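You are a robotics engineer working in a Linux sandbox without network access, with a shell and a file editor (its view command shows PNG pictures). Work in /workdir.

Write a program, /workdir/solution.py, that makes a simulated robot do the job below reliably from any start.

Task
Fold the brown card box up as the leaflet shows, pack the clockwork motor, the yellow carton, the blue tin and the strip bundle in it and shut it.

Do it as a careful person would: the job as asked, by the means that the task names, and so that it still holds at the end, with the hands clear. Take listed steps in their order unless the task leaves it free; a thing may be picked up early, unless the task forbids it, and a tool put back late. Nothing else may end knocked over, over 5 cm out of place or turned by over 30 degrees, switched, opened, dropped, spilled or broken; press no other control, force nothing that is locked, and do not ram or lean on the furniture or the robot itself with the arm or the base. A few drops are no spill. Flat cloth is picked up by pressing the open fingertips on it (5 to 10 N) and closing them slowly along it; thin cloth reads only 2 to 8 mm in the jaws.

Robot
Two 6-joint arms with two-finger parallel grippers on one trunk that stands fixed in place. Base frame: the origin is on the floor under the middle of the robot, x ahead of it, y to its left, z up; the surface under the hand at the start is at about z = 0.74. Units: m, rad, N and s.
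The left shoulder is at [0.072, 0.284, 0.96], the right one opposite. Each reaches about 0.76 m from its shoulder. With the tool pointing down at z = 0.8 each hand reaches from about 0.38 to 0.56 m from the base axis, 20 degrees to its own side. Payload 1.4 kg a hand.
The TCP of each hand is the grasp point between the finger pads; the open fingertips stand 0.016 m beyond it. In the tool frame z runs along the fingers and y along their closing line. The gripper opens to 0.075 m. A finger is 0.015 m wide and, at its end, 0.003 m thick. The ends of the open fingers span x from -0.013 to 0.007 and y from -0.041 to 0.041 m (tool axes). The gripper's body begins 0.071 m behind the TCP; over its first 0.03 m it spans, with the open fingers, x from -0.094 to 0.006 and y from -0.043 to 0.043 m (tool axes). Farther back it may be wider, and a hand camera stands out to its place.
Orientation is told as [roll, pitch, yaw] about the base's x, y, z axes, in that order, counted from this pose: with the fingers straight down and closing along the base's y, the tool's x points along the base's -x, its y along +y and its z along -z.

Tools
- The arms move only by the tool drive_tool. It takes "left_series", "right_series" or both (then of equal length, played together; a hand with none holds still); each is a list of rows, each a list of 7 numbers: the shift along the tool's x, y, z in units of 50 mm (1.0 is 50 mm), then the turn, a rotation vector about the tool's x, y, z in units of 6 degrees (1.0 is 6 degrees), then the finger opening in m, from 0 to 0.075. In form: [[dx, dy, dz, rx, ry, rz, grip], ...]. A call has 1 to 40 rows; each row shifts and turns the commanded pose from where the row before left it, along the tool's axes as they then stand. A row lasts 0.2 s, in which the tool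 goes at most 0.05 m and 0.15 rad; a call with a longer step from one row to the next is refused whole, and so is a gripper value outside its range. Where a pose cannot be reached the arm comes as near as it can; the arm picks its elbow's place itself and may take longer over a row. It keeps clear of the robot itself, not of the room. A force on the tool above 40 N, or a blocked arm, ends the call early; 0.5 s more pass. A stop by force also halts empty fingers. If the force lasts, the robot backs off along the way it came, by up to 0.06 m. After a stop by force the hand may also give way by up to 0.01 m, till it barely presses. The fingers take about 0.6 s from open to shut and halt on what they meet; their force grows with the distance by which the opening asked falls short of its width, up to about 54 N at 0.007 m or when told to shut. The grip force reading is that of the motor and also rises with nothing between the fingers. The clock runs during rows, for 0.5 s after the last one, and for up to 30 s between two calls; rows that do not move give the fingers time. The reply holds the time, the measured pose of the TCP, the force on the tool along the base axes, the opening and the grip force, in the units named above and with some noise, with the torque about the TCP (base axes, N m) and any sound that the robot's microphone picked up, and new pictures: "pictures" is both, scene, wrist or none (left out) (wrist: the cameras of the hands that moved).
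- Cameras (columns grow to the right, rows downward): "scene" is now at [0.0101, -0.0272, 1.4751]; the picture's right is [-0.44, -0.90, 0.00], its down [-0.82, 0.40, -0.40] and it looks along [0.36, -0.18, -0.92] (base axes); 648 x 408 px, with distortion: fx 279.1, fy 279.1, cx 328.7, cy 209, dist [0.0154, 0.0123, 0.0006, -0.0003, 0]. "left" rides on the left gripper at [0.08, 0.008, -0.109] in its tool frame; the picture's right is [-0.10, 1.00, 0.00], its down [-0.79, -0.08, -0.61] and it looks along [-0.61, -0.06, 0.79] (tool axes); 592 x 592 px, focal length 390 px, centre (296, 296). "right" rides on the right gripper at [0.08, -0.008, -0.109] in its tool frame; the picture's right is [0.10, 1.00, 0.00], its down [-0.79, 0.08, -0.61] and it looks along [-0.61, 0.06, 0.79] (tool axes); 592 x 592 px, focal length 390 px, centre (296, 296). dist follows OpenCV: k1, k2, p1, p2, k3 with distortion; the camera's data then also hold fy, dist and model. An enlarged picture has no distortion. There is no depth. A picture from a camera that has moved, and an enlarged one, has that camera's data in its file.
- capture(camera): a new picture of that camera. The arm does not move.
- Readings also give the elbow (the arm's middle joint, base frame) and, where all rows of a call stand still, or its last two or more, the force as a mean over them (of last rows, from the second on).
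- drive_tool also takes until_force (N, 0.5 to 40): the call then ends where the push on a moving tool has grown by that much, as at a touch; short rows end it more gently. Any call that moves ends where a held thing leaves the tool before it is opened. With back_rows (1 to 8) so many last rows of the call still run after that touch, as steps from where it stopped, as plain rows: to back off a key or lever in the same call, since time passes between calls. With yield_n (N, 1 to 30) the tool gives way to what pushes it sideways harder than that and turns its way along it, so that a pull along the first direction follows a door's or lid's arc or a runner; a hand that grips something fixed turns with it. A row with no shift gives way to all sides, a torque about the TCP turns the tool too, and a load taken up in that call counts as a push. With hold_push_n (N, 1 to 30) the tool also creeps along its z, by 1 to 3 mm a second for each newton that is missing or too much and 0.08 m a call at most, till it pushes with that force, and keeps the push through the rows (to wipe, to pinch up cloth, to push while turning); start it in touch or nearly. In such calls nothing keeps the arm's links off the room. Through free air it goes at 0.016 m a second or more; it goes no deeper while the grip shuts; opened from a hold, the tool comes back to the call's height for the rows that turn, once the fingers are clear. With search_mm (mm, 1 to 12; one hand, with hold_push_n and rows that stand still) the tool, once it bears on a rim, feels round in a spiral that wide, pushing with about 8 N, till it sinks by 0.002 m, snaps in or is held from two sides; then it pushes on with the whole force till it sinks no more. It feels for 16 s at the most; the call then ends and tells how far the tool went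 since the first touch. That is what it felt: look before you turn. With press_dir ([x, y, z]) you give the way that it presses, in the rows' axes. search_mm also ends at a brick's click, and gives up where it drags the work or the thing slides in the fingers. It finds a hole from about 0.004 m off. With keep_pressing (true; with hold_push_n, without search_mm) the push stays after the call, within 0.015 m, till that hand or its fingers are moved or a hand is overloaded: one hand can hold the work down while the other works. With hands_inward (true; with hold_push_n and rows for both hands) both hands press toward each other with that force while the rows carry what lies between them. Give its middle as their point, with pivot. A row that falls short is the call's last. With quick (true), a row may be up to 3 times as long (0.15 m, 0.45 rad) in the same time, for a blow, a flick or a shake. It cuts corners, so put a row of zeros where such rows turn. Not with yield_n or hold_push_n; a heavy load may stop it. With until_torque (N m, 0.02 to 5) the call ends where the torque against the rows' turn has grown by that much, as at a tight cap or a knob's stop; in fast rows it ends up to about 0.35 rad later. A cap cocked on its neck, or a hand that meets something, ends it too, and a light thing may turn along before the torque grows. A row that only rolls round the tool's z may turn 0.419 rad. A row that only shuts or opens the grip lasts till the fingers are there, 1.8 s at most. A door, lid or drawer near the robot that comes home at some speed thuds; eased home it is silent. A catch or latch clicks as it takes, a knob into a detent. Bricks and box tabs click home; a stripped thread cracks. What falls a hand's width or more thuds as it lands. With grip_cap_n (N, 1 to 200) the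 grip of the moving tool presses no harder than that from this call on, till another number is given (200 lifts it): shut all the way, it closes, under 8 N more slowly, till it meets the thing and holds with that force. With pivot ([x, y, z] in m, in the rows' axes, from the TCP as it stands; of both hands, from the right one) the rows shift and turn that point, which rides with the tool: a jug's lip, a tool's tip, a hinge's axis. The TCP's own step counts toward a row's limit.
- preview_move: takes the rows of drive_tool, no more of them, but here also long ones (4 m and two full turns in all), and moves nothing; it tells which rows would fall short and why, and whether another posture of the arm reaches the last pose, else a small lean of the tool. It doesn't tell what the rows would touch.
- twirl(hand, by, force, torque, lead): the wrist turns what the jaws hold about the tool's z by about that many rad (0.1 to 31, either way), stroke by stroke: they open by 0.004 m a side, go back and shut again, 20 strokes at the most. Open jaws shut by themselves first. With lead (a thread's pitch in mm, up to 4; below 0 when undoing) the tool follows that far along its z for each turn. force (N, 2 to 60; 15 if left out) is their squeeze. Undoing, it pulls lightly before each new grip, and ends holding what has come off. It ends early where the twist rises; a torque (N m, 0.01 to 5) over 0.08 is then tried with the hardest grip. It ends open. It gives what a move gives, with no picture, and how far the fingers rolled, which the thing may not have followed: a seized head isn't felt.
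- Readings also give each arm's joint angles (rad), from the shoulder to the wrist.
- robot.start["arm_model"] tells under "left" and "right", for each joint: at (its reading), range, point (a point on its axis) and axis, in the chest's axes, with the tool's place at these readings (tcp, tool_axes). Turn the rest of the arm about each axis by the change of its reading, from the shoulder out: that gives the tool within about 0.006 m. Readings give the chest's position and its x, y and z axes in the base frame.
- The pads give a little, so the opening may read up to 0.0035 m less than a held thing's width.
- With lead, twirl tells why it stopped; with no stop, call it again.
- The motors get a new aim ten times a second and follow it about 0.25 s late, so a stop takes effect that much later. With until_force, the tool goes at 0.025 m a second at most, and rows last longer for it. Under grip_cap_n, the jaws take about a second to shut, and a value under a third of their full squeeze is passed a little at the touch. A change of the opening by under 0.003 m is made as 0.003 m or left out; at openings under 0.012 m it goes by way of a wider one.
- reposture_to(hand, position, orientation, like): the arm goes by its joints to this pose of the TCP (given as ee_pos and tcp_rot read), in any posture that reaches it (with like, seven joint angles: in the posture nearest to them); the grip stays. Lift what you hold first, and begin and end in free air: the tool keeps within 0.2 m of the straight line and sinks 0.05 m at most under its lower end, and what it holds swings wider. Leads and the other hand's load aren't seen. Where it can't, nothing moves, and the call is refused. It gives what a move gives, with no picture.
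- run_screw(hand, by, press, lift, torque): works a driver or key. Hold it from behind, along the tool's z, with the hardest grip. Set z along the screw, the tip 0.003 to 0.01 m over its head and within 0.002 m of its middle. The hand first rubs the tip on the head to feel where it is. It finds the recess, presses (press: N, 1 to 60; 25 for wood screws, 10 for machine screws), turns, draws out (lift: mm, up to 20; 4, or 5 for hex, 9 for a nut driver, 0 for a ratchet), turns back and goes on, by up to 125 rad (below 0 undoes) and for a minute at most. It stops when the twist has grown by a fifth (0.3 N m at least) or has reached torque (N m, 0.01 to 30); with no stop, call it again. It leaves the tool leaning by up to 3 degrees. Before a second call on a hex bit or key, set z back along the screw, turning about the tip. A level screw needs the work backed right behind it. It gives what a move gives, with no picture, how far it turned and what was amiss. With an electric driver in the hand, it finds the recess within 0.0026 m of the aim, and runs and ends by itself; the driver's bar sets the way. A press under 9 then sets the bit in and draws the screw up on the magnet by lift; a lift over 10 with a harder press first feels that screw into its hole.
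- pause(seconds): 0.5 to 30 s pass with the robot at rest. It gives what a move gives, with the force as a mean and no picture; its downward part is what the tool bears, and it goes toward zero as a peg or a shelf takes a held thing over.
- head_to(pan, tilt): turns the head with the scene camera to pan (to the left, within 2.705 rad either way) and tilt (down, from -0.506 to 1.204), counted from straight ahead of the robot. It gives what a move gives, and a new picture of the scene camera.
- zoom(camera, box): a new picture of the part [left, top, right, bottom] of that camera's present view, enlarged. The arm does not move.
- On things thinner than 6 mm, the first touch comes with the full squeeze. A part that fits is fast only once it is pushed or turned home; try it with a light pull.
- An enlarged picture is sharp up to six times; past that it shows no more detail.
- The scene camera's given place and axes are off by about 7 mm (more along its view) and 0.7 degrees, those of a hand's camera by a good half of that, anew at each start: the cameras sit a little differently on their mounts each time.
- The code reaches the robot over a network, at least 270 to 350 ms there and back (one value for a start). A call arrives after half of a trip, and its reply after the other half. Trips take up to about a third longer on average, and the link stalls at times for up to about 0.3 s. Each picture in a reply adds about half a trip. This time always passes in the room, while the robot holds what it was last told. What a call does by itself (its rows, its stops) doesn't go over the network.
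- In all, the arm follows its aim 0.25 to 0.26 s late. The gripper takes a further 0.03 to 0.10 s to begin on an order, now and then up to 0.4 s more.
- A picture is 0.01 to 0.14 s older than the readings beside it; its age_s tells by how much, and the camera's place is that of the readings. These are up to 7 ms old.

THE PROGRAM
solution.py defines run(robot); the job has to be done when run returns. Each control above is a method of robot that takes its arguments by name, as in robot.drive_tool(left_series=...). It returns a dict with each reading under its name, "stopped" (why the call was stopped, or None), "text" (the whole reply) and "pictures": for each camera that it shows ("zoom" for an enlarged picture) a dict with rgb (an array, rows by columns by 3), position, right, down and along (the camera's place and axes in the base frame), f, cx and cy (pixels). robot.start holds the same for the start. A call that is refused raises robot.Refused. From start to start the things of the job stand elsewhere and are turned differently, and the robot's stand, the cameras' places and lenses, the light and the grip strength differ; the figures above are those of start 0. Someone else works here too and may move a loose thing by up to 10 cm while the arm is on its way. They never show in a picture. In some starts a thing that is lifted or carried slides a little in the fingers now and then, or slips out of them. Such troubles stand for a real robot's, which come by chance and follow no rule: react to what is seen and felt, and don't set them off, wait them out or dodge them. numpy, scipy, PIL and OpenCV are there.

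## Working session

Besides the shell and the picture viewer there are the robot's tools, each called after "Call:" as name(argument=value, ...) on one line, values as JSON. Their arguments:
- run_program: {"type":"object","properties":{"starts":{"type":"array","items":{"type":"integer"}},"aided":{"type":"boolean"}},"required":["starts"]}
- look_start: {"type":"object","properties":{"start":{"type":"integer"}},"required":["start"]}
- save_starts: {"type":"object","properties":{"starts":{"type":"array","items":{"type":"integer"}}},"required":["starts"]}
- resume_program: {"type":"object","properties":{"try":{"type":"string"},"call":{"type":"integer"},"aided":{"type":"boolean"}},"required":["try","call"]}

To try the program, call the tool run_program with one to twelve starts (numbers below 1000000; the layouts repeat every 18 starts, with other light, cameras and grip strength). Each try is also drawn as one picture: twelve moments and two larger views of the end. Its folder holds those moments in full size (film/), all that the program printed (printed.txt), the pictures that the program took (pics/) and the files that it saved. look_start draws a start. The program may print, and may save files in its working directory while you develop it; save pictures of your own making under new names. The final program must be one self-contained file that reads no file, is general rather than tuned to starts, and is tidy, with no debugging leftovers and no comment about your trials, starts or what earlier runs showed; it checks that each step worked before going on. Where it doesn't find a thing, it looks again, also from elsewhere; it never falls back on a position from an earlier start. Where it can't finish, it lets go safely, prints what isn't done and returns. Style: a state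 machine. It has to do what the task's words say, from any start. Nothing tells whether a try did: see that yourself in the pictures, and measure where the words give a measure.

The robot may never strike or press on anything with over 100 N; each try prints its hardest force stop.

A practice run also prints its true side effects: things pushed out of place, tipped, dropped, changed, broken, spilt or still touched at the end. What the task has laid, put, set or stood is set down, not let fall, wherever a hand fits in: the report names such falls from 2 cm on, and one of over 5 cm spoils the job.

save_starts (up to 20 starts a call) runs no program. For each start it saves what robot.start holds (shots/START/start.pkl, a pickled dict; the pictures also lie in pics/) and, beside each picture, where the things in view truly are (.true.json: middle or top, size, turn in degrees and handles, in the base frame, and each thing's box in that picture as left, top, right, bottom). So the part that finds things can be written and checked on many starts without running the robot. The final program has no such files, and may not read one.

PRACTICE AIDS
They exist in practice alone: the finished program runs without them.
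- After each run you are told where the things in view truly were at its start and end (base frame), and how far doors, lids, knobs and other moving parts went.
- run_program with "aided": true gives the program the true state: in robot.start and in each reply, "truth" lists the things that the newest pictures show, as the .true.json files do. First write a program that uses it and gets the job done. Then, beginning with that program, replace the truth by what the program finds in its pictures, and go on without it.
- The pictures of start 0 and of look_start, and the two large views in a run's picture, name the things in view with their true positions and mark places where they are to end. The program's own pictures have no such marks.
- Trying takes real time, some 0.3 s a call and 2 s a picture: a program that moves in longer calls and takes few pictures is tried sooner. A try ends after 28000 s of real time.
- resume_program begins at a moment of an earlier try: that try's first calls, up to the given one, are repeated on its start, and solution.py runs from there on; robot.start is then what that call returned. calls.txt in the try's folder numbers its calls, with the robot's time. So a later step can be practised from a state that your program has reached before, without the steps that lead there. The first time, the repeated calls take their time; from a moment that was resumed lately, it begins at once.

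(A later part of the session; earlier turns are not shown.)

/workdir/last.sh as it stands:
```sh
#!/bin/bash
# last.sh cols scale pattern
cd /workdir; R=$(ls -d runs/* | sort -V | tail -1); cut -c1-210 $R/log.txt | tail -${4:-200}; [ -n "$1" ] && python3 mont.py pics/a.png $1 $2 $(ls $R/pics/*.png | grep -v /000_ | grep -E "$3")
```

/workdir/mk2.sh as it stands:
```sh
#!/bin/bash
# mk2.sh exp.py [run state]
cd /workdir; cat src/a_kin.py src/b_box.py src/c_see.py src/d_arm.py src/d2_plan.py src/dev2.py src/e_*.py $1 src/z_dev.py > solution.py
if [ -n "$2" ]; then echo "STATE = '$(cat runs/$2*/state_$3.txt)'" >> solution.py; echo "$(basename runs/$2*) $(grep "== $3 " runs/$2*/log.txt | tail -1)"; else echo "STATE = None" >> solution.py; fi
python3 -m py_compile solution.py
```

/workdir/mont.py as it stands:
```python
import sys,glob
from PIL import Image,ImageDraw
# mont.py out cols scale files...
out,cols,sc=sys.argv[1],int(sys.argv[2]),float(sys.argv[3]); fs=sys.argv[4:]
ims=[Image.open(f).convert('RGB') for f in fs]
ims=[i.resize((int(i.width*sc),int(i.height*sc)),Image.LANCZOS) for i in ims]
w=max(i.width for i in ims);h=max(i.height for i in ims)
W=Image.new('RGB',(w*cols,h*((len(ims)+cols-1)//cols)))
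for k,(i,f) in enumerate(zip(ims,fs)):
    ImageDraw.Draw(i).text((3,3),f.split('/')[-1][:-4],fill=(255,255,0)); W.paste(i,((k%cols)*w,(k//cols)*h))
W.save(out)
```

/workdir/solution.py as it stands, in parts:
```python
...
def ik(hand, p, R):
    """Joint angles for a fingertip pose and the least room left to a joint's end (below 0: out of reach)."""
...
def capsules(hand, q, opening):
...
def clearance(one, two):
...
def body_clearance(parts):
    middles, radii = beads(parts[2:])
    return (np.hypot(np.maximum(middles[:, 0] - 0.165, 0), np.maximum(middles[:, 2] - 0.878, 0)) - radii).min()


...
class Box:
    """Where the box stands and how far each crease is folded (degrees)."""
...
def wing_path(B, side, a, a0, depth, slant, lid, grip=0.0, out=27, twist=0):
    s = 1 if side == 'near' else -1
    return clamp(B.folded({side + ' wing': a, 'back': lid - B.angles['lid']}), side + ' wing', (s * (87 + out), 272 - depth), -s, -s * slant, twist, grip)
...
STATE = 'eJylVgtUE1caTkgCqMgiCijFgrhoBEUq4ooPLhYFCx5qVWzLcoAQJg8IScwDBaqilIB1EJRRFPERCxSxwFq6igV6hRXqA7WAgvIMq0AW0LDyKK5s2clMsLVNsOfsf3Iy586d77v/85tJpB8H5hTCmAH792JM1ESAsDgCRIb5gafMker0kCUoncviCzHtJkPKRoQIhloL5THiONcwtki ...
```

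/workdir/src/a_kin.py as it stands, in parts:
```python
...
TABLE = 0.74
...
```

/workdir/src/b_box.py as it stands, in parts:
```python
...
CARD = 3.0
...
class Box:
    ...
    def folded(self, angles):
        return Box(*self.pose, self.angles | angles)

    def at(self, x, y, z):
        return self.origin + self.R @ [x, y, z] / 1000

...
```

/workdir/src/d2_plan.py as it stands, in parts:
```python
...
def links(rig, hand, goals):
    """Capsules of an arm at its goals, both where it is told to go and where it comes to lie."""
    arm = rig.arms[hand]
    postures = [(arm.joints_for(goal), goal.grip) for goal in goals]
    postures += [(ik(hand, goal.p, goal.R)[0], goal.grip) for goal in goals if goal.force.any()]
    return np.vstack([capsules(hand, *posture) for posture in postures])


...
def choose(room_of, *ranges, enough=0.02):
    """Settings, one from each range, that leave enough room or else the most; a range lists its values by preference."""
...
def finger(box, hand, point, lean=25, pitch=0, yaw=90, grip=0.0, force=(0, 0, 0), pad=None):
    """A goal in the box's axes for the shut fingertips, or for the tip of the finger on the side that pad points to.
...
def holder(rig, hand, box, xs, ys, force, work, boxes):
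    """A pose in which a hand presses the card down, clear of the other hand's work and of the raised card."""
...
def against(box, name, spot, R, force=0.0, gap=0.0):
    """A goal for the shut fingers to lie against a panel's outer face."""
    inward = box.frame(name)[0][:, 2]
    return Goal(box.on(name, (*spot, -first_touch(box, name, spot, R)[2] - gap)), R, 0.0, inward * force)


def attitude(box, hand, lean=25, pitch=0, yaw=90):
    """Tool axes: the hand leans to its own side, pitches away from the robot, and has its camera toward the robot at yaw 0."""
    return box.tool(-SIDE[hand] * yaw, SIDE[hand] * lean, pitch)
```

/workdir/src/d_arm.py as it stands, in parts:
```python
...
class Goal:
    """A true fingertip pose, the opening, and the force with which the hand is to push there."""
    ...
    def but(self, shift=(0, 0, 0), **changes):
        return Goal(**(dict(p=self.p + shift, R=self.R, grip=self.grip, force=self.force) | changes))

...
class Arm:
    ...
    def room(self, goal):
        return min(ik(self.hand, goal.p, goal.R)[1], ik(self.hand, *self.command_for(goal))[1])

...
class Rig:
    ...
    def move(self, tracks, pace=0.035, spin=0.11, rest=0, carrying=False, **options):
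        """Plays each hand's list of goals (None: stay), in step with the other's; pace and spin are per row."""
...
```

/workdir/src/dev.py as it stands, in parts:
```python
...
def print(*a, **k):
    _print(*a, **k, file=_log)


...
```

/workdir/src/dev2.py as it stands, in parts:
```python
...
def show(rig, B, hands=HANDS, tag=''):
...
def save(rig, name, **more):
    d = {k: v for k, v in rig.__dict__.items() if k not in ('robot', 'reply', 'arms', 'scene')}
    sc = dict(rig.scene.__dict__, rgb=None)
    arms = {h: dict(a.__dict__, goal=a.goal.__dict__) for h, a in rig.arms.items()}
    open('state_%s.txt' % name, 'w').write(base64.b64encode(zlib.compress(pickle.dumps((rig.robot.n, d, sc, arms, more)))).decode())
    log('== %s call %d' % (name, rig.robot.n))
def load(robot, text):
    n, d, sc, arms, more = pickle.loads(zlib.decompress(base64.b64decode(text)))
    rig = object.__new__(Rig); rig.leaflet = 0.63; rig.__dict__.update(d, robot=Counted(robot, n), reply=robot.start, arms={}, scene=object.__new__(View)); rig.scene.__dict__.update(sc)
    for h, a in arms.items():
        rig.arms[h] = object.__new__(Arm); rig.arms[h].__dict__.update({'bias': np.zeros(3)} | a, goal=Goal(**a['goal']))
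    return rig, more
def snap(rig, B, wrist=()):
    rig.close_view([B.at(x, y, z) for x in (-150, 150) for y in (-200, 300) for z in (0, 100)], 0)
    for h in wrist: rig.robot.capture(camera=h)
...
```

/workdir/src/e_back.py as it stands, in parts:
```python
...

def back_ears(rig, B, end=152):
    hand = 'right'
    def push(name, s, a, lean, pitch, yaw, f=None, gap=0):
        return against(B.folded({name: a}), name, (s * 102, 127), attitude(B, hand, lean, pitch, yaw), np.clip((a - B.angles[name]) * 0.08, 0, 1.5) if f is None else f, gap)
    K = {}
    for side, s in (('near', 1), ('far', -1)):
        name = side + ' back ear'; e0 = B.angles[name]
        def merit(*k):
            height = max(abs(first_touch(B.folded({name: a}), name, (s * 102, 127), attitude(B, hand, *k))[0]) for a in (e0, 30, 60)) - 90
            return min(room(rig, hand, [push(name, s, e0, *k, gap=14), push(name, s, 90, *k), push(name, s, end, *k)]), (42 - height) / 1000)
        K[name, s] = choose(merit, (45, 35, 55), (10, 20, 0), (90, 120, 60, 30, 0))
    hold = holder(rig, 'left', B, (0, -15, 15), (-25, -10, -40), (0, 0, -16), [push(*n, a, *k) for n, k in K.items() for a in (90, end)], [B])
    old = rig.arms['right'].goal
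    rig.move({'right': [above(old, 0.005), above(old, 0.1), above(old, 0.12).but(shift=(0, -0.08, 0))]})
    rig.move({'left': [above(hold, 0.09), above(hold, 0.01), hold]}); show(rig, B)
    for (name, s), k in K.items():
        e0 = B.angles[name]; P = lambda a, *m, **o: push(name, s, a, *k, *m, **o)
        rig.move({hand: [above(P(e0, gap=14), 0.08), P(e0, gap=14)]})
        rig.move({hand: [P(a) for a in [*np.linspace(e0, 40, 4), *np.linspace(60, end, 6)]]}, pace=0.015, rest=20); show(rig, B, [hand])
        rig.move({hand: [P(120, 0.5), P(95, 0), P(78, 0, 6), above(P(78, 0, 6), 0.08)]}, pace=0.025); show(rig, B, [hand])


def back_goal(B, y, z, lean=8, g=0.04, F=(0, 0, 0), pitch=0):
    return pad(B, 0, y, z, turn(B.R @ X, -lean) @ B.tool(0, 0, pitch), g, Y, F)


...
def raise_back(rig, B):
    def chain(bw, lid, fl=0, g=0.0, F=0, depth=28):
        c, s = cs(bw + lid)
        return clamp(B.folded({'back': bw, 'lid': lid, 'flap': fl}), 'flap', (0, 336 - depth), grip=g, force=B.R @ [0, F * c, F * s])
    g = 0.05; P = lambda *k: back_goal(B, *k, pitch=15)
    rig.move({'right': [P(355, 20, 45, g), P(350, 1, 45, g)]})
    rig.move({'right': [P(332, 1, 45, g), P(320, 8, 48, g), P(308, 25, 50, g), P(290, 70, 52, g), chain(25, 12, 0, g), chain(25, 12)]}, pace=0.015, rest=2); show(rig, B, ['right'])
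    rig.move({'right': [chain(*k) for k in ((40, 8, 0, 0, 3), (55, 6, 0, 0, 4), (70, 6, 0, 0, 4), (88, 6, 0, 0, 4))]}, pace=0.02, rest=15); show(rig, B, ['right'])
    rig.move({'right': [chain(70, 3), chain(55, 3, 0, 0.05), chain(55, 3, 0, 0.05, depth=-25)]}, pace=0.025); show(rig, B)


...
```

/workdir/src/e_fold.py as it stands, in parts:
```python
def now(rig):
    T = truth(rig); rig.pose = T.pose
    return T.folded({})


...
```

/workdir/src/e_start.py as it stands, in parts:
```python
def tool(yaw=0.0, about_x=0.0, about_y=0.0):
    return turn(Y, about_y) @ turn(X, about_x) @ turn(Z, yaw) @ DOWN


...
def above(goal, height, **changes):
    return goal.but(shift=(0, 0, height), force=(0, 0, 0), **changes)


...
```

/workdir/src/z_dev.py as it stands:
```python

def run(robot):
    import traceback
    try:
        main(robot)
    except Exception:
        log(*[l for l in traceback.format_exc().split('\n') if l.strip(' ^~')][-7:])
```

```bash
cd /workdir && cat > t.py <<'E'
import os; os.chdir('/tmp'); exec(open('/workdir/solution.py').read())
def marg(g):
    q,m=ik('right',g.p,g.R); c=capsules('right',q,0.03)
    return min(m*0.15, body_clearance(c), clearance(c[5:],c[:1]))
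def best(B,side):
    res=[]
    for slant in (-25,-10,5,20,35):
        for m in (0,15,30):
            for l1 in (40,55,70):
                v=min(marg(wing_path(B,side,a,0,22,slant,l)) for a,l in ((m,50),(80,(50+l1)/2),(150,l1)))
                res.append((min(v,0.03)-m*1e-4,slant,m,l1))
    r=max(res); return '%3d(%d,%d,%d)'%(r[0]*1000,*r[1:])
for yaw in (180,165,150,135):
  for x0 in (0.35,0.40,0.45):
    print(yaw,x0,*[' | '+' '.join(best(Box(x0,y0,yaw,{'back':50}),s) for s in ('near','far')) for y0 in (-0.05,0.02,0.1)])
E
python3 t.py
```

```text
180 0.35  |   2(35,30,55) -35(5,0,70)  |  27(20,30,70)  -5(5,0,70)  |  27(20,30,70)  21(5,0,70)
180 0.4  |  -3(35,30,40) -41(5,0,70)  |  15(20,30,70) -14(5,0,70)  |  27(20,30,55)  10(5,0,70)
180 0.45  | -30(35,30,40) -70(-10,0,70)  |   0(20,30,55) -45(-10,0,70)  |  27(20,30,40) -19(-10,0,70)
165 0.35  |   5(5,30,70)  24(20,30,70)  |   9(-10,30,70)  30(20,0,70)  |  11(-25,30,70)  30(20,0,70)
165 0.4  |  27(20,30,70)   3(5,0,70)  |  28(5,15,70)  30(5,0,70)  |  28(5,15,70)  30(20,0,55)
165 0.45  |  27(20,30,55)  -1(5,0,70)  |  28(20,15,55)  23(5,0,70)  |  28(20,15,55)  30(5,0,70)
150 0.35  |  -6(20,0,70)  30(20,0,70)  |  -6(20,0,70)  30(35,0,70)  |  -6(20,0,70)  30(35,0,55)
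150 0.4  |  17(-10,30,70)  30(20,0,70)  |  17(-10,30,70)  30(20,0,70)  |  17(-10,30,70)  30(35,0,55)
150 0.45  |  28(5,15,70)  30(20,0,70)  |  30(-10,0,70)  30(20,0,70)  |  30(-10,0,70)  30(20,0,70)
135 0.35  |  -6(20,0,70)  30(35,0,70)  |  -6(20,0,70)  30(35,0,70)  |  -6(20,0,70)  30(35,0,70)
135 0.4  |   0(-25,30,70)  30(35,0,70)  |   0(-25,30,70)  30(35,0,70)  |   0(-25,30,70)  30(35,0,55)
135 0.45  |  28(-10,15,70)  30(35,0,55)  |  28(-10,15,70)  30(35,0,55)  |  28(-10,15,70)  30(35,0,55)
```

```bash
cd /workdir && python3 - <<'E'
s=open('src/e_back.py').read()
a=s.index("    hold = holder(rig, 'left', B, (0, -15, 15)"); b=s.index("    for (name, s), k in K.items():")
s=s[:a]+s[b:]
s=s.replace("return min(room(rig, hand, [push(name, s, e0, *k, gap=14), push(name, s, 90, *k), push(name, s, end, *k)]), (42","return min(room(rig, hand, [push(name, s, e0, *k, gap=14), above(push(name, s, 78, *k), 0.08), push(name, s, 90, *k), push(name, s, end, *k)], links(rig, 'left', [rig.arms['left'].goal])), (42")
s=s.replace("((40, 8, 0, 0, 3), (55, 6, 0, 0, 4), (70, 6, 0, 0, 4), (88, 6, 0, 0, 4))","((40, 8, 0, 0, 2), (55, 4, 0, 0, 3), (70, 0, 0, 0, 3), (88, -4, -12, 0, 2))")
s+='''

def front_grasp(B, z=22, grip=0.0, force=(0, 0, 0)):
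    R = B.tool(0, 0, 15)
    return Goal(B.at(10, -78.2, z) + 0.003 * R[:, 0], R, grip, B.R @ np.array(force, float))


def grasp_front(rig, B):
    rig.move({'left': [front_grasp(B, 90, 0.05), front_grasp(B, 22, 0.05)]})
    rig.move({'left': [front_grasp(B, 22, 0.014), front_grasp(B), front_grasp(B, force=(0, 0, -16))]}, rest=2)
    old = rig.arms['right'].goal
    rig.move({'right': [above(old, 0.005), above(old, 0.1), above(old, 0.12).but(shift=(0, -0.08, 0))]}); show(rig, B)


def place_tray(rig, B, pose=(0.41, 0.04, 160)):
    way = [Box(*(B.pose + t * (np.array(pose) - B.pose))) for t in np.linspace(0, 1, 5)]
    rig.move({'left': [front_grasp(b) for b in way] + [front_grasp(way[-1], force=(0, 0, -16))]}, pace=0.02, spin=0.05, rest=1); show(rig, way[-1])


def fold_wings(rig, B, end=150):
    l0 = B.angles['back'] + B.angles['lid']
    other = links(rig, 'left', [rig.arms['left'].goal])
    for side in ('near', 'far'):
        def path(slant, m, l1):
            W = lambda a, depth=22, grip=0.0, lid=None: wing_path(B, side, a, 0, depth, slant, l0 + (l1 - l0) * a / end if lid is None else lid, grip)
            entry = [Goal(W(0, d).p, W(m, d).R, 0.06) for d in (-20, 22)]
            return entry, [W(m)] + [W(a) for a in np.linspace(m, end, 7)[1:]], [W(120), W(95), W(92, 22, 0.04, l0), W(92, -25, 0.04, l0)]
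        k = choose(lambda *k: (lambda a, b, c: room(rig, 'right', a + b[::3] + c[-1:], other))(*path(*k)), (5, 20, -10, 35, -25), (0, 15, 30), (55, 70, 40))
        entry, fold, leave = path(*k)
        rig.move({'right': entry[:1]}); rig.move({'right': entry[1:]}, pace=0.02); show(rig, B, ['right'])
        snap(rig, B)
        rig.move({'right': fold[:1]}, rest=2); show(rig, B, ['right'])
        rig.move({'right': fold[1:4]}, pace=0.02); show(rig, B, ['right'])
        rig.move({'right': fold[4:]}, pace=0.02, rest=20); show(rig, B, ['right'])
        rig.move({'right': leave}, pace=0.02); show(rig, B, ['right'])
'''
open('src/e_back.py','w').write(s)
E
cat > e2.py <<'E'
def main(robot):
    rig, more = load(robot, STATE); snap(rig, Box(*rig.pose))
    for step in (grasp_front, back_ears, start_back, raise_back):
        step(rig, now(rig)); snap(rig, now(rig)); save(rig, step.__name__)
E
./mk2.sh e2.py 051 locked && python3 dry.py
```

```text
051_start5 == locked call 127
   !! ik right 9 10 [ 0.19  0.38  1.88  0.76  0.84 -2.07] -0.02 -> 0 l[13 -78 21]e[0 -0 -0]F[1 -0 -16] r[1 
   choose [45, 10, 120] 20 13 ->    choose [45, 10, 60] 16 13
   choose [45, 10, 60] 16 13 -> 0 r[48 48 11]e[1 1 -2]F[2 -0 1]
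   !! ik right 7 8 [-0.07  0.64  1.03  1.57  1.06 -0.15] -0.04 -> 0 l[13 -78 21]e[-0 0 0]F[0 -0 -16] r[2 2
dry done 23
```

```bash
cd /workdir && python3 - <<'E'
s=open('src/e_back.py').read()
s=s.replace("'flap', (0, 336 - depth), grip=g","'flap', (0, 336 - depth), slant=-15, grip=g")
s=s.replace("[above(old, 0.005), above(old, 0.1), above(old, 0.12).but(shift=(0, -0.08, 0))]","[above(old, 0.005), above(old, 0.08), finger(B, 'right', (0, 110, 110), 30, 10, 90)]")
open('src/e_back.py','w').write(s)
E
./mk2.sh e2.py 051 locked && python3 dry.py
```

```text
051_start5 == locked call 127
   choose [45, 10, 120] 20 13 ->    choose [45, 10, 60] 16 13
   choose [45, 10, 60] 16 13 -> 0 r[48 48 11]e[1 1 -2]F[2 -0 1]
dry done 21
```

Call:
resume_program(try="051_start5", call=127, aided=true)

```text
start 5: the program ran to its end; ended at 312 s after 7 calls; force stops 1, the hardest at 43 N; side effects: spares box front is still touched; spares box inner is still touched; spares box right back ear is still touched; picture: runs/052_start5/film.png
truly, at the start (base frame, m): brown card box middle [0.406, -0.016, 0.741], turned -170.0 degrees; brown card box inside top [0.406, -0.018, 0.743], turned -170.0 degrees; yellow carton middle [0.293, 0.322, 0.751], turned 83.0 degrees; blue tin middle [0.36, 0.245, 0.751], turned 101.0 degrees; strip bundle middle [0.418, -0.434, 0.748], turned 124.0 degrees; brown card box right back ear middle [0.307, -0.143, 0.741], turned to 0.0 degrees (shut 90.0, open 0.0); brown card box right front ear middle [0.27, 0.069, 0.741], turned to -0.0 degrees (shut 90.0, open 0.0); brown card box right lid wing middle [0.336, -0.248, 0.741], turned to 0.0 degrees (shut 90.0, open 0.0); brown card box right side middle [0.288,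 -0.037, 0.741], turned to 0.0 degrees (shut 90.0, open 0.0); brown card box back wall middle [0.425, -0.124, 0.741], turned to -0.0 degrees (shut 90.0, open 0.0); brown card box wall top middle [0.382, 0.122, 0.741], turned to -0.0 degrees (shut 90.0, open 0.0); brown card box inner wall middle [0.377, 0.152, 0.741], turned to -0.0 degrees (shut 90.0, open 0.0); brown card box front wall middle [0.387, 0.091, 0.741], turned to -0.0 degrees (shut 90.0, open 0.0); brown card box lid middle [0.442, -0.226, 0.741], turned to 0.0 degrees (shut 90.0, open 0.0); brown card box lid flap middle [0.459, -0.324, 0.741], turned to 0.0 degrees (shut 90.0, open 0.0); brown card box left back ear middle [0.542, -0.102, 0.741], turned to 0.0 degrees (shut 90.0, open 0.0)
truly, at the end (base frame, m): brown card box middle [0.434, -0.004, 0.742], turned -173.0 degrees; clockwork motor middle [0.646, -0.328, 0.751], turned 173.0 degrees; brown card box inside top [0.434, -0.005, 0.744], turned -173.0 degrees; yellow carton middle [0.293, 0.322, 0.751], turned 83.0 degrees; blue tin middle [0.36, 0.245, 0.751], turned 101.0 degrees; strip bundle middle [0.418, -0.434, 0.748], turned 124.0 degrees; brown card box inner wall middle [0.424, 0.071, 0.77], turned to 90.7 degrees (shut 90.0, open 0.0); brown card box front wall middle [0.423, 0.077, 0.77], turned to 90.0 degrees (shut 90.0, open 0.0); brown card box right back ear middle [0.355, -0.122, 0.769], turned to -3.4 degrees (shut 90.0, open 0.0); brown card box wall top middle [0.423, 0.074, 0.797], turned to 89.8 degrees (shut 90.0, open 0.0); brown card box right front ear middle [0.362, 0.066, 0.769], turned to 89.6 degrees (shut 90.0, open 0.0); brown card box right lid wing middle [0.355, -0.233, 0.746], turned to -0.0 degrees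 (shut 90.0, open 0.0); brown card box right side middle [0.343, -0.016, 0.769], turned to 89.8 degrees (shut 90.0, open 0.0); brown card box back wall middle [0.448, -0.112, 0.744], turned to 2.7 degrees (shut 90.0, open 0.0); brown card box lid middle [0.461, -0.215, 0.747], turned to -1.4 degrees (shut 90.0, open 0.0); brown card box left side middle [0.525, 0.008, 0.771], turned to 89.2 degrees (shut 90.0, open 0.0)
truly, parts that move: brown card box right back ear turns from 90 (shut) to 0 (open) degrees: 0 at the start, -22.9 to 0 on the way, -3.4 at the end; brown card box right front ear turns from 90 (shut) to 0 (open) degrees: -0 at the start, -0 to 89.6 on the way, 89.6 at the end; brown card box right lid wing turns from 90 (shut) to 0 (open) degrees: 0 at the start, 0 to 0 on the way, -0 at the end; brown card box right side turns from 90 (shut) to 0 (open) degrees: 0 at the start, 0 to 89.8 on the way, 89.8 at the end; brown card box back wall turns from 90 (shut) to 0 (open) degrees: -0 at the start, -0 to 2.7 on the way, 2.7 at the end; brown card box wall top turns from 90 (shut) to 0 (open) degrees: -0 at the start, -0 to 89.8 on the way, 89.8 at the end; brown card box inner wall turns from 90 (shut) to 0 (open) degrees: -0 at the start, -0 to 102.7 on the way, 90.7 at the end; brown card box front wall turns from 90 (shut) to 0 (open) degrees: -0 at the start, -0 to 90 on the way, 90 at the end
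```

```bash
cd /workdir && ./last.sh
```

```text
305 l[14 -74 25]e[1 4 4]F[0 -0 -17]o8.7 r[1 106 108]e[0 0 -5]F[1 1 2] | -0 0 0 FS89 NS89 FFE90 NFE90 FW90 WT90 IW91 FBE-15 NBE-23 BW2
== grasp_front call 132
   choose [45, 10, 120] 20 13
   choose [45, 10, 60] 16 13
CUT stopped in row 15 (right hand): the force on the tool passed its limit at 43 N (the readings are from after the stop); the commanded pose is now the measured one []
  File "solution.py", line 1133, in main     step(rig, now(rig)); snap(rig, now(rig)); save(rig, step.__name__)   File "solution.py", line 870, in back_ears     rig.move({hand: [P(a) for a in [*np.linspace(e0, 
```

```bash
cd /workdir && python3 - <<'E'
from PIL import Image
import glob
f=sorted(glob.glob('runs/052*/film/*'))
print(f[-3:], Image.open(f[-1]).size, Image.open(glob.glob('runs/052*/film.png')[0]).size)
im=Image.open(glob.glob('runs/052*/film.png')[0]); W,H=im.size
im.crop((0,int(H*0.58),W,H)).resize((W*3//4,int(H*0.42)*3//4)).save('pics/a.png')
E
```

```text
['runs/052_start5/film/09_312s.png', 'runs/052_start5/film/10_312s.png', 'runs/052_start5/film/11_312s.png'] (640, 400) (1280, 1000)
```

View /workdir/pics/a.png

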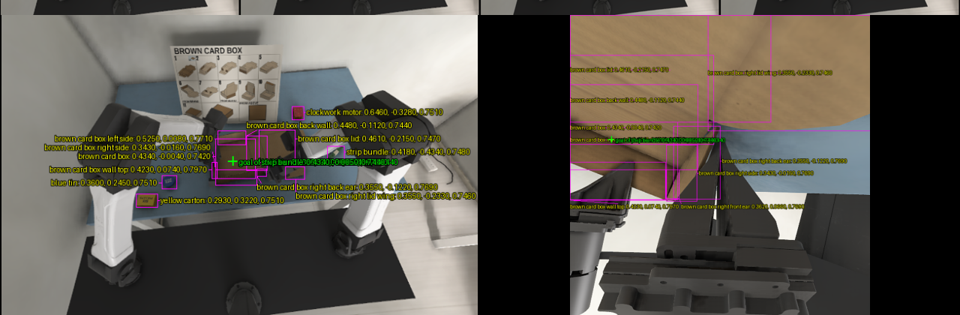

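```bash
cd /workdir; for r in 034 035 036; do echo == $r; cut -c1-170 runs/$r*/log.txt | grep -v choose | tail -14; done
```

```text
== 034
87 l[-121 6 8]e[-1 2 3]F[3 -0 -16] r[9 27 171]e[-48 12 -3]F[0 0 0]o38.7 | -1 1 -0/3 FS3
88 l[-121 6 8]e[-1 2 3]F[3 -0 -16] r[-4 31 179]e[-40 16 -14]F[0 -0 0]o38.7 | -1 1 -0/3 FS3
91 l[-121 6 8]e[-1 2 3]F[3 -0 -16] r[86 15 95]e[-27 -1 8]F[-0 -0 -0]o38.7 | -1 1 -0/3 FS3
93 l[-120 6 8]e[-1 1 3]F[0 -0 -16] r[130 17 39]e[-2 1 0]F[0 0 0]o60.3 | -1 1 -0/3 FS3
== set call 38
97 l[-121 5 8]e[-1 1 3]F[0 -0 -16] r[115 17 8]e[0 2 0]F[-5 -0 -1]o60.9 | -1 1 -0/2 FS2
98 l[-121 5 8]e[-2 1 3]F[0 -0 -16] r[113 17 41]e[-3 2 -2]F[-2 1 4]o60.6 | -2 1 -0/9 FS9 BW2
100 l[-121 5 8]e[-2 1 3]F[0 -0 -16] r[104 17 81]e[-8 1 4]F[0 1 3]o60.6 | -6 -0 -0/17 FS17 NS2 FW2 BW5
101 l[-121 5 8]e[-2 1 3]F[0 -0 -16] r[94 15 90]e[4 -1 -5]F[-2 0 2]o60.6 | -7 -0 -0/20 FS20 NS2 FW2 BW6
102 l[-122 5 8]e[-2 1 3]F[0 -0 -16] r[71 15 130]e[1 -1 -2]F[0 1 2]o60.6 | -14 0 -0/31 FS30 NS4 FW2 BW9
104 l[-122 5 8]e[-2 1 3]F[0 -0 -16] r[46 15 155]e[3 -0 -7]F[1 1 3]o60.6 | -23 -0 -0/40 FS39 NS4 FW2 BW13
105 l[-121 5 9]e[-2 1 3]F[0 0 -16] r[9 15 181]e[6 0 -7]F[-2 0 2]o60.6 | -37 0 -0/52 FS51 NS4 BW20
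107 l[-121 5 9]e[-2 1 4]F[0 0 -16] r[31 15 165]e[3 -1 -5]F[-2 1 2]o2.1 | -38 0 -0/53 FS52 NS4 BW20
== up call 48
== 035
114 l[113 -403 198]e[1 1 -2]F[-0 -0 1] r[50 12 151]e[-8 -4 6]F[2 1 1]o2.1 | -33 -1 -0/42 FS32 NS13 BW10 LID2
115 r[75 12 103]e[-8 -4 0]F[3 2 1]o2.1 | -16 0 -0/25 FS27 NS42 BW7
117 r[86 12 52]e[-7 -3 -0]F[2 1 1]o2.1 | -8 1 -0/8 FS27 NS73 BW4
118 r[80 13 26]e[-7 -2 -1]F[1 1 -1]o2.1 | -7 1 -0/1 FS27 NS98 NBE-2 BW3
120 r[73 14 22]e[-6 -2 -1]F[1 0 -2]o2.1 | -7 0 0 FS26 NS118 NBE-3 BW2
121 r[68 14 19]e[-8 -1 -2]F[1 0 -2]o2.1 | -8 -1 1 FS26 NS127 NBE-3 BW2
125 r[104 17 80]e[-2 2 -3]F[1 0 2]o30.0 | -5 3 -0 FS26 NS67 BW3
== near call 57
   !! ik left 14 21 [ 0.48  1.33  0.24  1.22  1.28 -0.98] -0.17
130 l[-161 -16 13]e[-1 -1 -0]F[0 -0 0] r[-10 47 6]e[5 6 0]F[-0 -0 -20] | 0 0 0 FS26 NS67 BW3
133 l[-139 -16 22]e[2 -0 -3]F[3 -0 2] r[-8 47 5]e[7 6 -0]F[-3 -0 -20] | 0 0 0 FS41 NS67 BW3
   !! gap 0 3 0.005 rail1 j5
CUT None ['left hand out of reach, approached as far as the arm can: row 2 (row 2: the arm would meet the other arm; short by 0.01 m and 0.017 rad)']
  File "solution.py", line 831, in run     main(robot)   File "solution.py", line 824, in main     rig.move({'left': [push(a, min(5.5, (a - th0) * 0.2)) for a in aa], 'ri
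== 036
   !! ik left 14 22 [ 0.41  1.33  0.24  1.28  1.14 -1.02] -0.17
131 l[-159 -37 13]e[1 -1 -0]F[-0 0 -0] r[-7 48 7]e[5 6 1]F[-1 -2 -22] | 0 0 0 FS26 NS67 BW3
134 l[-119 -38 35]e[7 -2 -2]F[4 1 1] r[-7 47 7]e[4 5 2]F[-4 -2 -22] | -0 -0 0 FS68 NS67 BW3
136 l[-85 -38 39]e[14 -2 -7]F[4 0 0] r[-8 47 7]e[4 5 2]F[-4 -2 -22] | -0 -0 0 FS104 NS67 FBE-2 BW2
137 l[-67 -38 31]e[7 -3 -10]F[5 -0 -1] r[-8 47 7]e[4 5 2]F[-4 -2 -22] | -0 -0 0 FS135 NS67 FBE-3 BW2
138 l[-68 -37 31]e[-5 -2 -3]F[4 -0 -3] r[-8 47 7]e[4 5 2]F[-4 -2 -22] | -0 -0 0 FS136 NS67 FFE-3 FBE-4 BW2
141 l[-126 -38 85]e[2 -2 -6]F[0 -0 1] r[-6 45 7]e[6 3 2]F[-1 -1 -22] | -0 -0 0 FS74 NS67 BW2
== sides call 65
```

```bash
cd /workdir && python3 - <<'E'
s=open('src/e_back.py').read()
a=s.index("def back_ears"); b=s.index("def back_goal")
s=s[:a]+'''def back_ears(rig, B, end=152):
    hand = 'right'
    for side, s in (('near', 1), ('far', -1)):
        name = side + ' back ear'; e0 = B.angles[name]
        def push(a, lean, pitch, yaw, f=None, gap=0):
            return against(B.folded({name: a}), name, (s * 110, 125), attitude(B, hand, lean, pitch, yaw), np.clip((a - e0) * 0.08, 0, 1.5) if f is None else f, gap)
        k = choose(lambda *k: room(rig, hand, [push(e0, *k, gap=14), above(push(78, *k), 0.08), push(90, *k), push(end, *k)]), (45, 35, 55), (10, 20, 0), (90, 120, 60, 30, 0))
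        hold = holder(rig, 'left', B, (-s * 45, -s * 60, -s * 75), (100, 90, 115, 130), (0, 0, -14), [push(a, *k) for a in (30, 90, 120, end)], [B])
        P = lambda a, *m, **o: push(a, *k, *m, **o)
        old = rig.arms[hand].goal
        rig.move({hand: [above(old, 0.005), above(old, max(0, TABLE + 0.09 - old.p[2])), finger(B, 'right', (s * 100, 180, 100), 35, 10, 90)]})
        old = rig.arms['left'].goal
        rig.move({'left': [above(old, 0.005), above(old, max(0, TABLE + 0.09 - old.p[2])), above(hold, 0.09), above(hold, 0.01), hold]}); show(rig, B)
        rig.move({hand: [above(P(e0, gap=14), 0.08), P(e0, gap=14)]})
        rig.move({hand: [P(a) for a in [*np.linspace(e0, 40, 4), *np.linspace(60, end, 6)]]}, pace=0.015, rest=20); show(rig, B, [hand])
        rig.move({hand: [P(120, 0.5), P(95, 0), P(78, 0, 6), above(P(78, 0, 6), 0.08)]}, pace=0.025); show(rig, B, [hand])
        B = B.folded({name: 85})


'''+s[b:]
a=s.index("def grasp_front"); b=s.index("def place_tray")
s=s[:a]+'''def grasp_front(rig, B):
    old = rig.arms['left'].goal
    rig.move({'right': [finger(B, 'right', (0, 230, 110), 25, 10, 60)]})
    rig.move({'left': [above(old, 0.005), above(old, max(0, TABLE + 0.09 - old.p[2])), front_grasp(B, 90, 0.05), front_grasp(B, 22, 0.05)]})
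    rig.move({'left': [front_grasp(B, 22, 0.014), front_grasp(B), front_grasp(B, force=(0, 0, -16))]}, rest=2); show(rig, B)


'''+s[b:]
open('src/e_back.py','w').write(s)
E
cat > e2.py <<'E'
def main(robot):
    rig, more = load(robot, STATE); snap(rig, Box(*rig.pose))
    for step in (back_ears, grasp_front, start_back, raise_back):
        step(rig, now(rig)); snap(rig, now(rig)); save(rig, step.__name__)
E
./mk2.sh e2.py 051 locked && python3 dry.py
```

```text
051_start5 == locked call 127
   choose [45, 10, 90] 20 9 ->    choose [-45, 100, 35, 0, 50] 14 59
   choose [-45, 100, 35, 0, 50] 14 59 -> 0 l[-50 106 11]e[-1 3 6]F[0 -0 -15] r[10
   !! ik left 10 18 [ 0.64  1.28  0.38  1.08  1.11 -0.03] -0.01 -> 0 l[-50 106 11]e[-1 3 6]F[0 -0 -15] r[10
   choose [45, 10, 90] 20 9 ->    choose [45, 115, 5, 30, 90] 15 59
   choose [45, 115, 5, 30, 90] 15 59 -> 0 l[42 115 5]e[-3 -2 2]F[1 -0 -14] r[-99
dry done 26
```

Call:
resume_program(try="051_start5", call=127, aided=true)

```text
start 5: the program ran to its end; ended at 383 s after 29 calls; force stops 0; side effects: spares box front is still touched; spares box inner is still touched; picture: runs/053_start5/film.png
truly, at the start (base frame, m): brown card box middle [0.406, -0.016, 0.741], turned -170.0 degrees; brown card box inside top [0.406, -0.018, 0.743], turned -170.0 degrees; yellow carton middle [0.293, 0.322, 0.751], turned 83.0 degrees; blue tin middle [0.36, 0.245, 0.751], turned 101.0 degrees; strip bundle middle [0.418, -0.434, 0.748], turned 124.0 degrees; brown card box right back ear middle [0.307, -0.143, 0.741], turned to 0.0 degrees (shut 90.0, open 0.0); brown card box right front ear middle [0.27, 0.069, 0.741], turned to -0.0 degrees (shut 90.0, open 0.0); brown card box right lid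 wing middle [0.336, -0.248, 0.741], turned to 0.0 degrees (shut 90.0, open 0.0); brown card box right side middle [0.288, -0.037, 0.741], turned to 0.0 degrees (shut 90.0, open 0.0); brown card box back wall middle [0.425, -0.124, 0.741], turned to -0.0 degrees (shut 90.0, open 0.0); brown card box wall top middle [0.382, 0.122, 0.741], turned to -0.0 degrees (shut 90.0, open 0.0); brown card box inner wall middle [0.377, 0.152, 0.741], turned to -0.0 degrees (shut 90.0, open 0.0); brown card box front wall middle [0.387, 0.091, 0.741], turned to -0.0 degrees (shut 90.0, open 0.0); brown card box lid middle [0.442, -0.226, 0.741], turned to 0.0 degrees (shut 90.0, open 0.0); brown card box lid flap middle [0.459, -0.324, 0.741], turned to 0.0 degrees (shut 90.0, open 0.0); brown card box left back ear middle [0.542, -0.102, 0.741], turned to 0.0 degrees (shut 90.0, open 0.0)
truly, at the end (base frame, m): brown card box middle [0.406, -0.014, 0.741], turned -173.0 degrees; clockwork motor middle [0.646, -0.328, 0.751], turned 173.0 degrees; brown card box inside top [0.406, -0.016, 0.743], turned -173.0 degrees; yellow carton middle [0.293, 0.322, 0.751], turned 83.0 degrees; blue tin middle [0.36, 0.245, 0.751], turned 101.0 degrees; strip bundle middle [0.418, -0.434, 0.748], turned 124.0 degrees; brown card box inner wall middle [0.397, 0.06, 0.769], turned to 90.6 degrees (shut 90.0, open 0.0); brown card box front wall middle [0.396, 0.067, 0.769], turned to 89.6 degrees (shut 90.0, open 0.0); brown card box wall top middle [0.397, 0.064, 0.797], turned to 89.9 degrees (shut 90.0, open 0.0); brown card box right side middle [0.314, -0.025, 0.769], turned to 89.2 degrees (shut 90.0, open 0.0); brown card box left side middle [0.496, -0.004, 0.769], turned to 91.4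 degrees (shut 90.0, open 0.0); brown card box lid flap middle [0.439, -0.299, 0.848], turned to 0.0 degrees (shut 90.0, open 0.0); brown card box left back ear middle [0.476, -0.081, 0.768], turned to 98.4 degrees (shut 90.0, open 0.0); brown card box back wall middle [0.418, -0.121, 0.751], turned to 21.1 degrees (shut 90.0, open 0.0); brown card box lid middle [0.429, -0.213, 0.799], turned to 8.3 degrees (shut 90.0, open 0.0); brown card box right back ear middle [0.318, -0.131, 0.769], turned to -18.0 degrees (shut 90.0, open 0.0)
truly, parts that move: brown card box right back ear turns from 90 (shut) to 0 (open) degrees: 0 at the start, -25.7 to 0 on the way, -18 at the end; brown card box right front ear turns from 90 (shut) to 0 (open) degrees: -0 at the start, -0 to -0 on the way, -0 at the end; brown card box right lid wing turns from 90 (shut) to 0 (open) degrees: 0 at the start, 0 to 1.4 on the way, 1.4 at the end; brown card box right side turns from 90 (shut) to 0 (open) degrees: 0 at the start, 0 to 91.4 on the way, 89.2 at the end; brown card box back wall turns from 90 (shut) to 0 (open) degrees: -0 at the start, -0 to 21.1 on the way, 21.1 at the end; brown card box wall top turns from 90 (shut) to 0 (open) degrees: -0 at the start, -0 to 90 on the way, 89.9 at the end; brown card box inner wall turns from 90 (shut) to 0 (open) degrees: -0 at the start, -0 to 91.2 on the way, 90.6 at the end; brown card box front wall turns from 90 (shut) to 0 (open) degrees: -0 at the start, -0 to 90.4 on the way, 89.6 at the end
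```

```bash
cd /workdir && ./last.sh
```

```text
   choose [45, 10, 90] 20 9
   choose [-45, 100, 35, 0, 50] 14 59
   !! ik left 10 18 [ 0.64  1.28  0.38  1.08  1.11 -0.03] -0.01
303 l[-45 100 10]e[3 -3 4]F[-0 1 -16] r[95 175 102]e[-5 -1 -1]F[1 1 2] | -1 -1 -0/3 FS89 NS89 FFE90 NFE90 FW90 WT90 IW90 FBE-15 NBE-23 BW3
313 r[114 69 2]e[54 26 -18]F[-6 -10 -11] | -11 -7 -3/4 FS89 NS91 FFE90 NFE90 FW90 WT90 IW90 FBE-14 NBE-2 BW4
316 r[48 98 100]e[-1 -3 -1]F[0 1 1] | -5 6 7/2 FS89 NS91 FFE90 NFE90 FW90 WT90 IW90 FBE-11 NBE-12 BW2
   choose [45, 10, 90] 20 9
   choose [45, 115, 5, 30, 90] 15 59
324 l[41 129 26]e[-4 12 22]F[-2 0 -18] r[-100 176 103]e[-1 0 1]F[-0 0 -0] | -5 7 7/6 FS89 NS91 FFE90 NFE90 FW90 WT90 IW90 FBE-11 NBE-19 BW6
335 r[-73 41 24]e[-8 1 4]F[-1 -1 -0] | 12 1 6/1 FS91 NS89 FFE90 NFE90 FW90 WT90 IW90 FBE170 NBE-26
337 r[-50 100 96]e[-1 -0 -4]F[1 1 2] | 12 1 6/1 FS91 NS89 FFE90 NFE90 FW90 WT90 IW90 FBE98 NBE-26
== back_ears call 139
348 l[11 -76 25]e[-2 2 3]F[0 -0 -17]o8.7 r[-2 225 108]e[0 -1 -4]F[0 0 2] | 1 -1 -1 FS91 NS89 FFE90 NFE90 FW90 WT89 IW91 FBE98 NBE-26
== grasp_front call 143
   touch right -2.9 0.4 [-0.1  0.1 -2.7]
357 r[-8 317 3]e[-3 3 3]F[0 -5 -2]o40.2 | 0 0 0 FS91 NS89 FFE90 NFE90 FW90 WT89 IW91 FBE98 NBE-26 LID-2
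359 r[-7 308 67]e[-2 3 -1]F[0 -7 0]o40.5 | 0 0 0 FS91 NS89 FFE90 NFE90 FW90 WT89 IW91 FBE98 NBE-26 LID6
362 r[-7 282 126]e[-2 2 -3]F[0 -7 -1]o40.5 | 0 0 0 FS91 NS89 FFE90 NFE90 FW90 WT89 IW91 FBE98 NBE-26 LID18 FL4
364 r[-5 240 152]e[0 -20 -6]F[0 -3 -0]o40.2 | 0 0 0 FS91 NS89 FFE90 NFE90 FW90 WT89 IW91 FBE98 NBE-26 LID29 FL4
366 r[-7 334 62]e[-2 -1 -0]F[0 0 0]o39.9 | 0 0 0 FS91 NS89 FFE90 NFE90 FW90 WT89 IW91 FBE98 NBE-26 LID9
== start_back call 151
374 r[-0 270 123]e[-3 3 -5]F[0 0 1]o2.1 | 0 0 0 FS91 NS89 FFE90 NFE90 FW90 WT89 IW91 FBE98 NBE-26 LID22
380 r[2 117 224]e[-0 12 -2]F[-0 -2 2]o2.1 | 1 1 -1/1 FS91 NS89 FFE90 NFE90 FW90 WT90 IW91 FBE98 NBE-26 LID23 FL-13
382 l[11 -73 24]e[-2 4 3]F[0 -0 -17]o8.7 r[3 232 235]e[-0 1 -1]F[0 -0 0]o50.1 | 0 1 -0 FS91 NS89 FFE90 NFE90 FW90 WT90 IW91 FBE98 NBE-26 BW21 LID8
== raise_back call 156
```

```bash
cd /workdir; python3 - <<'E'
s=open('src/e_back.py').read()
a=s.index("def back_ears"); b=s.index("def back_goal")
s=s[:a]+'''def back_ears(rig, B, end=152):
    hand = 'right'; other = links(rig, 'left', [rig.arms['left'].goal])
    for side, s in (('near', 1), ('far', -1)):
        name = side + ' back ear'; e0 = B.angles[name]
        def nudge(x, y, lean, z=CARD, F=(0, 0, -3.5)):
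            return finger(B, hand, (s * x, y, z), lean, -s * 11, 90, 0.045, F, -s * X)
        lean, = choose(lambda l: room(rig, hand, [nudge(82, 122, l), nudge(82, 122, l, 90), nudge(8, 108, l)], other), (40, 30, 48))
        rig.move({hand: [nudge(82, 122, lean, 90, (0, 0, 0)), nudge(82, 122, lean, 12, (0, 0, 0))]})
        rig.move({hand: [nudge(82, 122, lean), nudge(60, 122, lean, F=(-s * 2.5, 0, -3.5)), nudge(40, 122, lean, F=(-s * 3.5, 0, -3.5))]}, pace=0.012); show(rig, B, [hand])
        rig.move({hand: [nudge(8, 110, lean, 8, (-s * 2, 0, 0))]}, pace=0.012, rest=4); show(rig, B, [hand])
        rig.move({hand: [nudge(45, 124, lean, 12, (0, 0, 0)), nudge(45, 124, lean, 85, (0, 0, 0))]}); show(rig, B, [hand])
        e0 = 5
        def push(a, lean, pitch, yaw, f=None, gap=0):
            return against(B.folded({name: a}), name, (s * 106, 125), attitude(B, hand, lean, pitch, yaw), np.clip((a - e0) * 0.08, 0, 1.5) if f is None else f, gap)
        k = choose(lambda *k: room(rig, hand, [push(e0, *k, gap=14), above(push(78, *k), 0.08), push(90, *k), push(end, *k)], other), (45, 35, 55), (10, 20, 0), (90, 120, 60, 30, 0))
        P = lambda a, *m, **o: push(a, *k, *m, **o)
        rig.move({hand: [above(P(e0, gap=14), 0.08), P(e0, gap=14)]})
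        rig.move({hand: [P(a) for a in [*np.linspace(e0, 40, 3), *np.linspace(60, end, 6)]]}, pace=0.015, rest=20); show(rig, B, [hand])
        rig.move({hand: [P(120, 0.5), P(95, 0), P(78, 0, 6), above(P(78, 0, 6), 0.08)]}, pace=0.025); show(rig, B, [hand])


'''+s[b:]
s=s.replace("""    old = rig.arms['left'].goal
    rig.move({'right': [finger(B, 'right', (0, 230, 110), 25, 10, 60)]})
    rig.move({'left': [above(old, 0.005), above(old, max(0, TABLE + 0.09 - old.p[2])), front_grasp(B, 90, 0.05), front_grasp(B, 22, 0.05)]})
    rig.move({'left': [front_grasp(B, 22, 0.014), front_grasp(B), front_grasp(B, force=(0, 0, -16))]}, rest=2); show(rig, B)
""","""    rig.move({'left': [front_grasp(B, 90, 0.05), front_grasp(B, 22, 0.05)]})
    rig.move({'left': [front_grasp(B, 22, 0.014), front_grasp(B), front_grasp(B, force=(0, 0, -16))]}, rest=2)
    old = rig.arms['right'].goal
    rig.move({'right': [above(old, 0.005), above(old, 0.08), finger(B, 'right', (0, 110, 110), 30, 10, 90)]}); show(rig, B)
""")
open('src/e_back.py','w').write(s)
E
sed -i 's/(back_ears, grasp_front,/(grasp_front, back_ears,/' e2.py
./mk2.sh e2.py 051 locked && python3 dry.py
```

```text
051_start5 == locked call 127
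   choose [40] 20 3 -> 0 r[65 118 10]e[4 -0 -0]F[-4 0 -4]o45.0
   choose [45, 10, 90] 20 9 -> 0 r[59 44 15]e[0 1 -1]F[1 -1 0]
   choose [40] 20 3 -> 0 r[-67 117 14]e[-5 -1 4]F[4 0 -4]o45.0
   choose [45, 10, 90] 20 9 -> 0 r[-63 40 16]e[2 0 -0]F[-2 -1 -0]
dry done 29
```

Call:
resume_program(try="051_start5", call=127, aided=true)

```text
start 5: the program ran to its end; ended at 385 s after 33 calls; force stops 0; side effects: spares box front is still touched; spares box inner is still touched; picture: runs/054_start5/film.png
truly, at the start (base frame, m): brown card box middle [0.406, -0.016, 0.741], turned -170.0 degrees; brown card box inside top [0.406, -0.018, 0.743], turned -170.0 degrees; yellow carton middle [0.293, 0.322, 0.751], turned 83.0 degrees; blue tin middle [0.36, 0.245, 0.751], turned 101.0 degrees; strip bundle middle [0.418, -0.434, 0.748], turned 124.0 degrees; brown card box right back ear middle [0.307, -0.143, 0.741], turned to 0.0 degrees (shut 90.0, open 0.0); brown card box right front ear middle [0.27, 0.069, 0.741], turned to -0.0 degrees (shut 90.0, open 0.0); brown card box right lid wing middle [0.336, -0.248, 0.741], turned to 0.0 degrees (shut 90.0, open 0.0); brown card box right side middle [0.288, -0.037, 0.741], turned to 0.0 degrees (shut 90.0, open 0.0); brown card box back wall middle [0.425, -0.124, 0.741], turned to -0.0 degrees (shut 90.0, open 0.0); brown card box wall top middle [0.382, 0.122, 0.741], turned to -0.0 degrees (shut 90.0, open 0.0); brown card box inner wall middle [0.377, 0.152, 0.741], turned to -0.0 degrees (shut 90.0, open 0.0); brown card box front wall middle [0.387, 0.091, 0.741], turned to -0.0 degrees (shut 90.0, open 0.0); brown card box lid middle [0.442, -0.226, 0.741], turned to 0.0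 degrees (shut 90.0, open 0.0); brown card box lid flap middle [0.459, -0.324, 0.741], turned to 0.0 degrees (shut 90.0, open 0.0); brown card box left back ear middle [0.542, -0.102, 0.741], turned to 0.0 degrees (shut 90.0, open 0.0)
truly, at the end (base frame, m): brown card box middle [0.419, -0.013, 0.742], turned -178.0 degrees; clockwork motor middle [0.646, -0.328, 0.751], turned 173.0 degrees; brown card box inside top [0.419, -0.014, 0.743], turned -178.0 degrees; yellow carton middle [0.293, 0.322, 0.751], turned 83.0 degrees; blue tin middle [0.36, 0.245, 0.751], turned 101.0 degrees; strip bundle middle [0.418, -0.434, 0.748], turned 124.0 degrees; brown card box inner wall middle [0.417, 0.063, 0.769], turned to 90.0 degrees (shut 90.0, open 0.0); brown card box front wall middle [0.417, 0.069, 0.769], turned to 89.6 degrees (shut 90.0, open 0.0); brown card box wall top middle [0.417, 0.066, 0.796], turned to 90.5 degrees (shut 90.0, open 0.0); brown card box left front ear middle [0.479, 0.068, 0.769], turned to 89.6 degrees (shut 90.0, open 0.0); brown card box right side middle [0.327, -0.015, 0.769], turned to 89.3 degrees (shut 90.0, open 0.0); brown card box left side middle [0.511, -0.01, 0.769], turned to 89.3 degrees (shut 90.0, open 0.0); brown card box lid flap middle [0.427, -0.296, 0.852], turned to 0.2 degrees (shut 90.0, open 0.0); brown card box right back ear middle [0.359, -0.092, 0.77], turned to 91.7 degrees (shut 90.0, open 0.0); brown card box left back ear middle [0.484, -0.088, 0.77], turned to 92.1 degrees (shut 90.0, open 0.0); brown card box back wall middle [0.422, -0.12, 0.752], turned to 21.8 degrees (shut 90.0, open 0.0)
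truly, parts that move: brown card box right back ear turns from 90 (shut) to 0 (open) degrees: 0 at the start, -22.9 to 159 on the way, 91.7 at the end; brown card box right front ear turns from 90 (shut) to 0 (open) degrees: -0 at the start, -0 to -0 on the way, -0 at the end; brown card box right lid wing turns from 90 (shut) to 0 (open) degrees: 0 at the start, 0 to 0 on the way, -0 at the end; brown card box right side turns from 90 (shut) to 0 (open) degrees: 0 at the start, 0 to 89.3 on the way, 89.3 at the end; brown card box back wall turns from 90 (shut) to 0 (open) degrees: -0 at the start, -0 to 21.8 on the way, 21.8 at the end; brown card box wall top turns from 90 (shut) to 0 (open) degrees: -0 at the start, -0 to 90.6 on the way, 90.5 at the end; brown card box inner wall turns from 90 (shut) to 0 (open) degrees: -0 at the start, -0 to 90.9 on the way, 90 at the end; brown card box front wall turns from 90 (shut) to 0 (open) degrees: -0 at the start, -0 to 90.2 on the way, 89.6 at the end
```

```bash
cd /workdir && sed -i 's/cut -c1-210 $R\/log.txt/sed -E "s\/ (FS|NS|FFE|NFE|FW|WT|IW)(89|90|91)\/\/g" $R\/log.txt | cut -c1-230/' last.sh && ./last.sh
```

```text
305 l[12 -74 26]e[-0 4 5]F[0 -0 -18]o8.7 r[-1 106 109]e[-1 -0 -3]F[1 1 2] | -0 0 0 FBE-15 NBE-23 BW2
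== grasp_front call 132
   choose [40] 20 3
311 r[49 121 10]e[-12 3 -0]F[-2 -0 -3]o45.0 | -1 -1 0 FBE-15 NBE35 BW2
313 r[11 109 18]e[-19 3 2]F[0 -1 -0]o45.0 | -1 -1 0 FBE-15 NBE28 BW2
315 r[66 123 89]e[-0 2 -3]F[-0 -0 1]o45.0 | -1 -1 0 FBE-15 NBE13 BW2
   choose [45, 10, 90] 20 9
324 r[63 42 14]e[4 -1 -2]F[1 0 1] | -1 -0 0 FBE-15 NBE159 BW2
327 r[47 102 93]e[-2 2 -4]F[1 1 2] | -1 -0 0 FBE-15 NBE92 BW2
   choose [40] 20 3
332 r[-70 120 11]e[-9 2 0]F[5 1 -2]o45.0 | 0 -1 -0 FBE14 NBE92
334 r[-24 108 9]e[6 2 -6]F[2 0 2]o45.3 | 0 -1 -0 FBE63 NBE92
336 r[-66 122 88]e[0 2 -4]F[0 0 1]o45.3 | 0 -0 -1 FBE31 NBE92
   choose [45, 10, 90] 20 9
346 r[-72 40 21]e[-8 1 4]F[-1 -1 -0] | 0 -0 -1 FBE160 NBE92
349 r[-48 103 92]e[0 2 -4]F[1 0 1] | 0 -0 -1 FBE92 NBE92
== back_ears call 147
   touch right -2.7 0.5 [ 0.1  0.1 -2.9]
359 r[-7 317 3]e[-2 3 3]F[0 -4 -2]o40.5 | 0 0 -0 FBE92 NBE92
361 r[-7 308 67]e[-2 3 -1]F[0 -7 0]o40.8 | -0 0 0 FBE92 NBE92 LID6
364 r[-7 281 127]e[-2 1 -2]F[0 -7 -2]o40.5 | 0 -0 -0 FBE92 NBE92 LID18 FL4
366 r[-5 238 151]e[-0 -22 -7]F[0 -2 0]o40.2 | 0 -0 -0 FBE92 NBE92 LID30 FL4
368 r[-6 335 64]e[-1 -1 1]F[0 0 -0]o39.9 | 0 -0 -0 FBE92 NBE92 LID9
== start_back call 155
375 r[1 271 122]e[-2 3 -5]F[-0 -0 1]o2.1 | 0 0 0 FBE92 NBE92 LID22
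382 r[4 116 225]e[1 11 -1]F[-0 -2 1]o2.1 | -0 1 -1/1 FBE92 NBE92 LID22 FL-14
384 l[13 -73 26]e[-1 5 5]F[0 -0 -18]o8.7 r[2 232 234]e[-1 0 -2]F[0 0 1]o50.4 | -0 1 -0 FBE92 NBE92 BW22 LID22
== raise_back call 160
```

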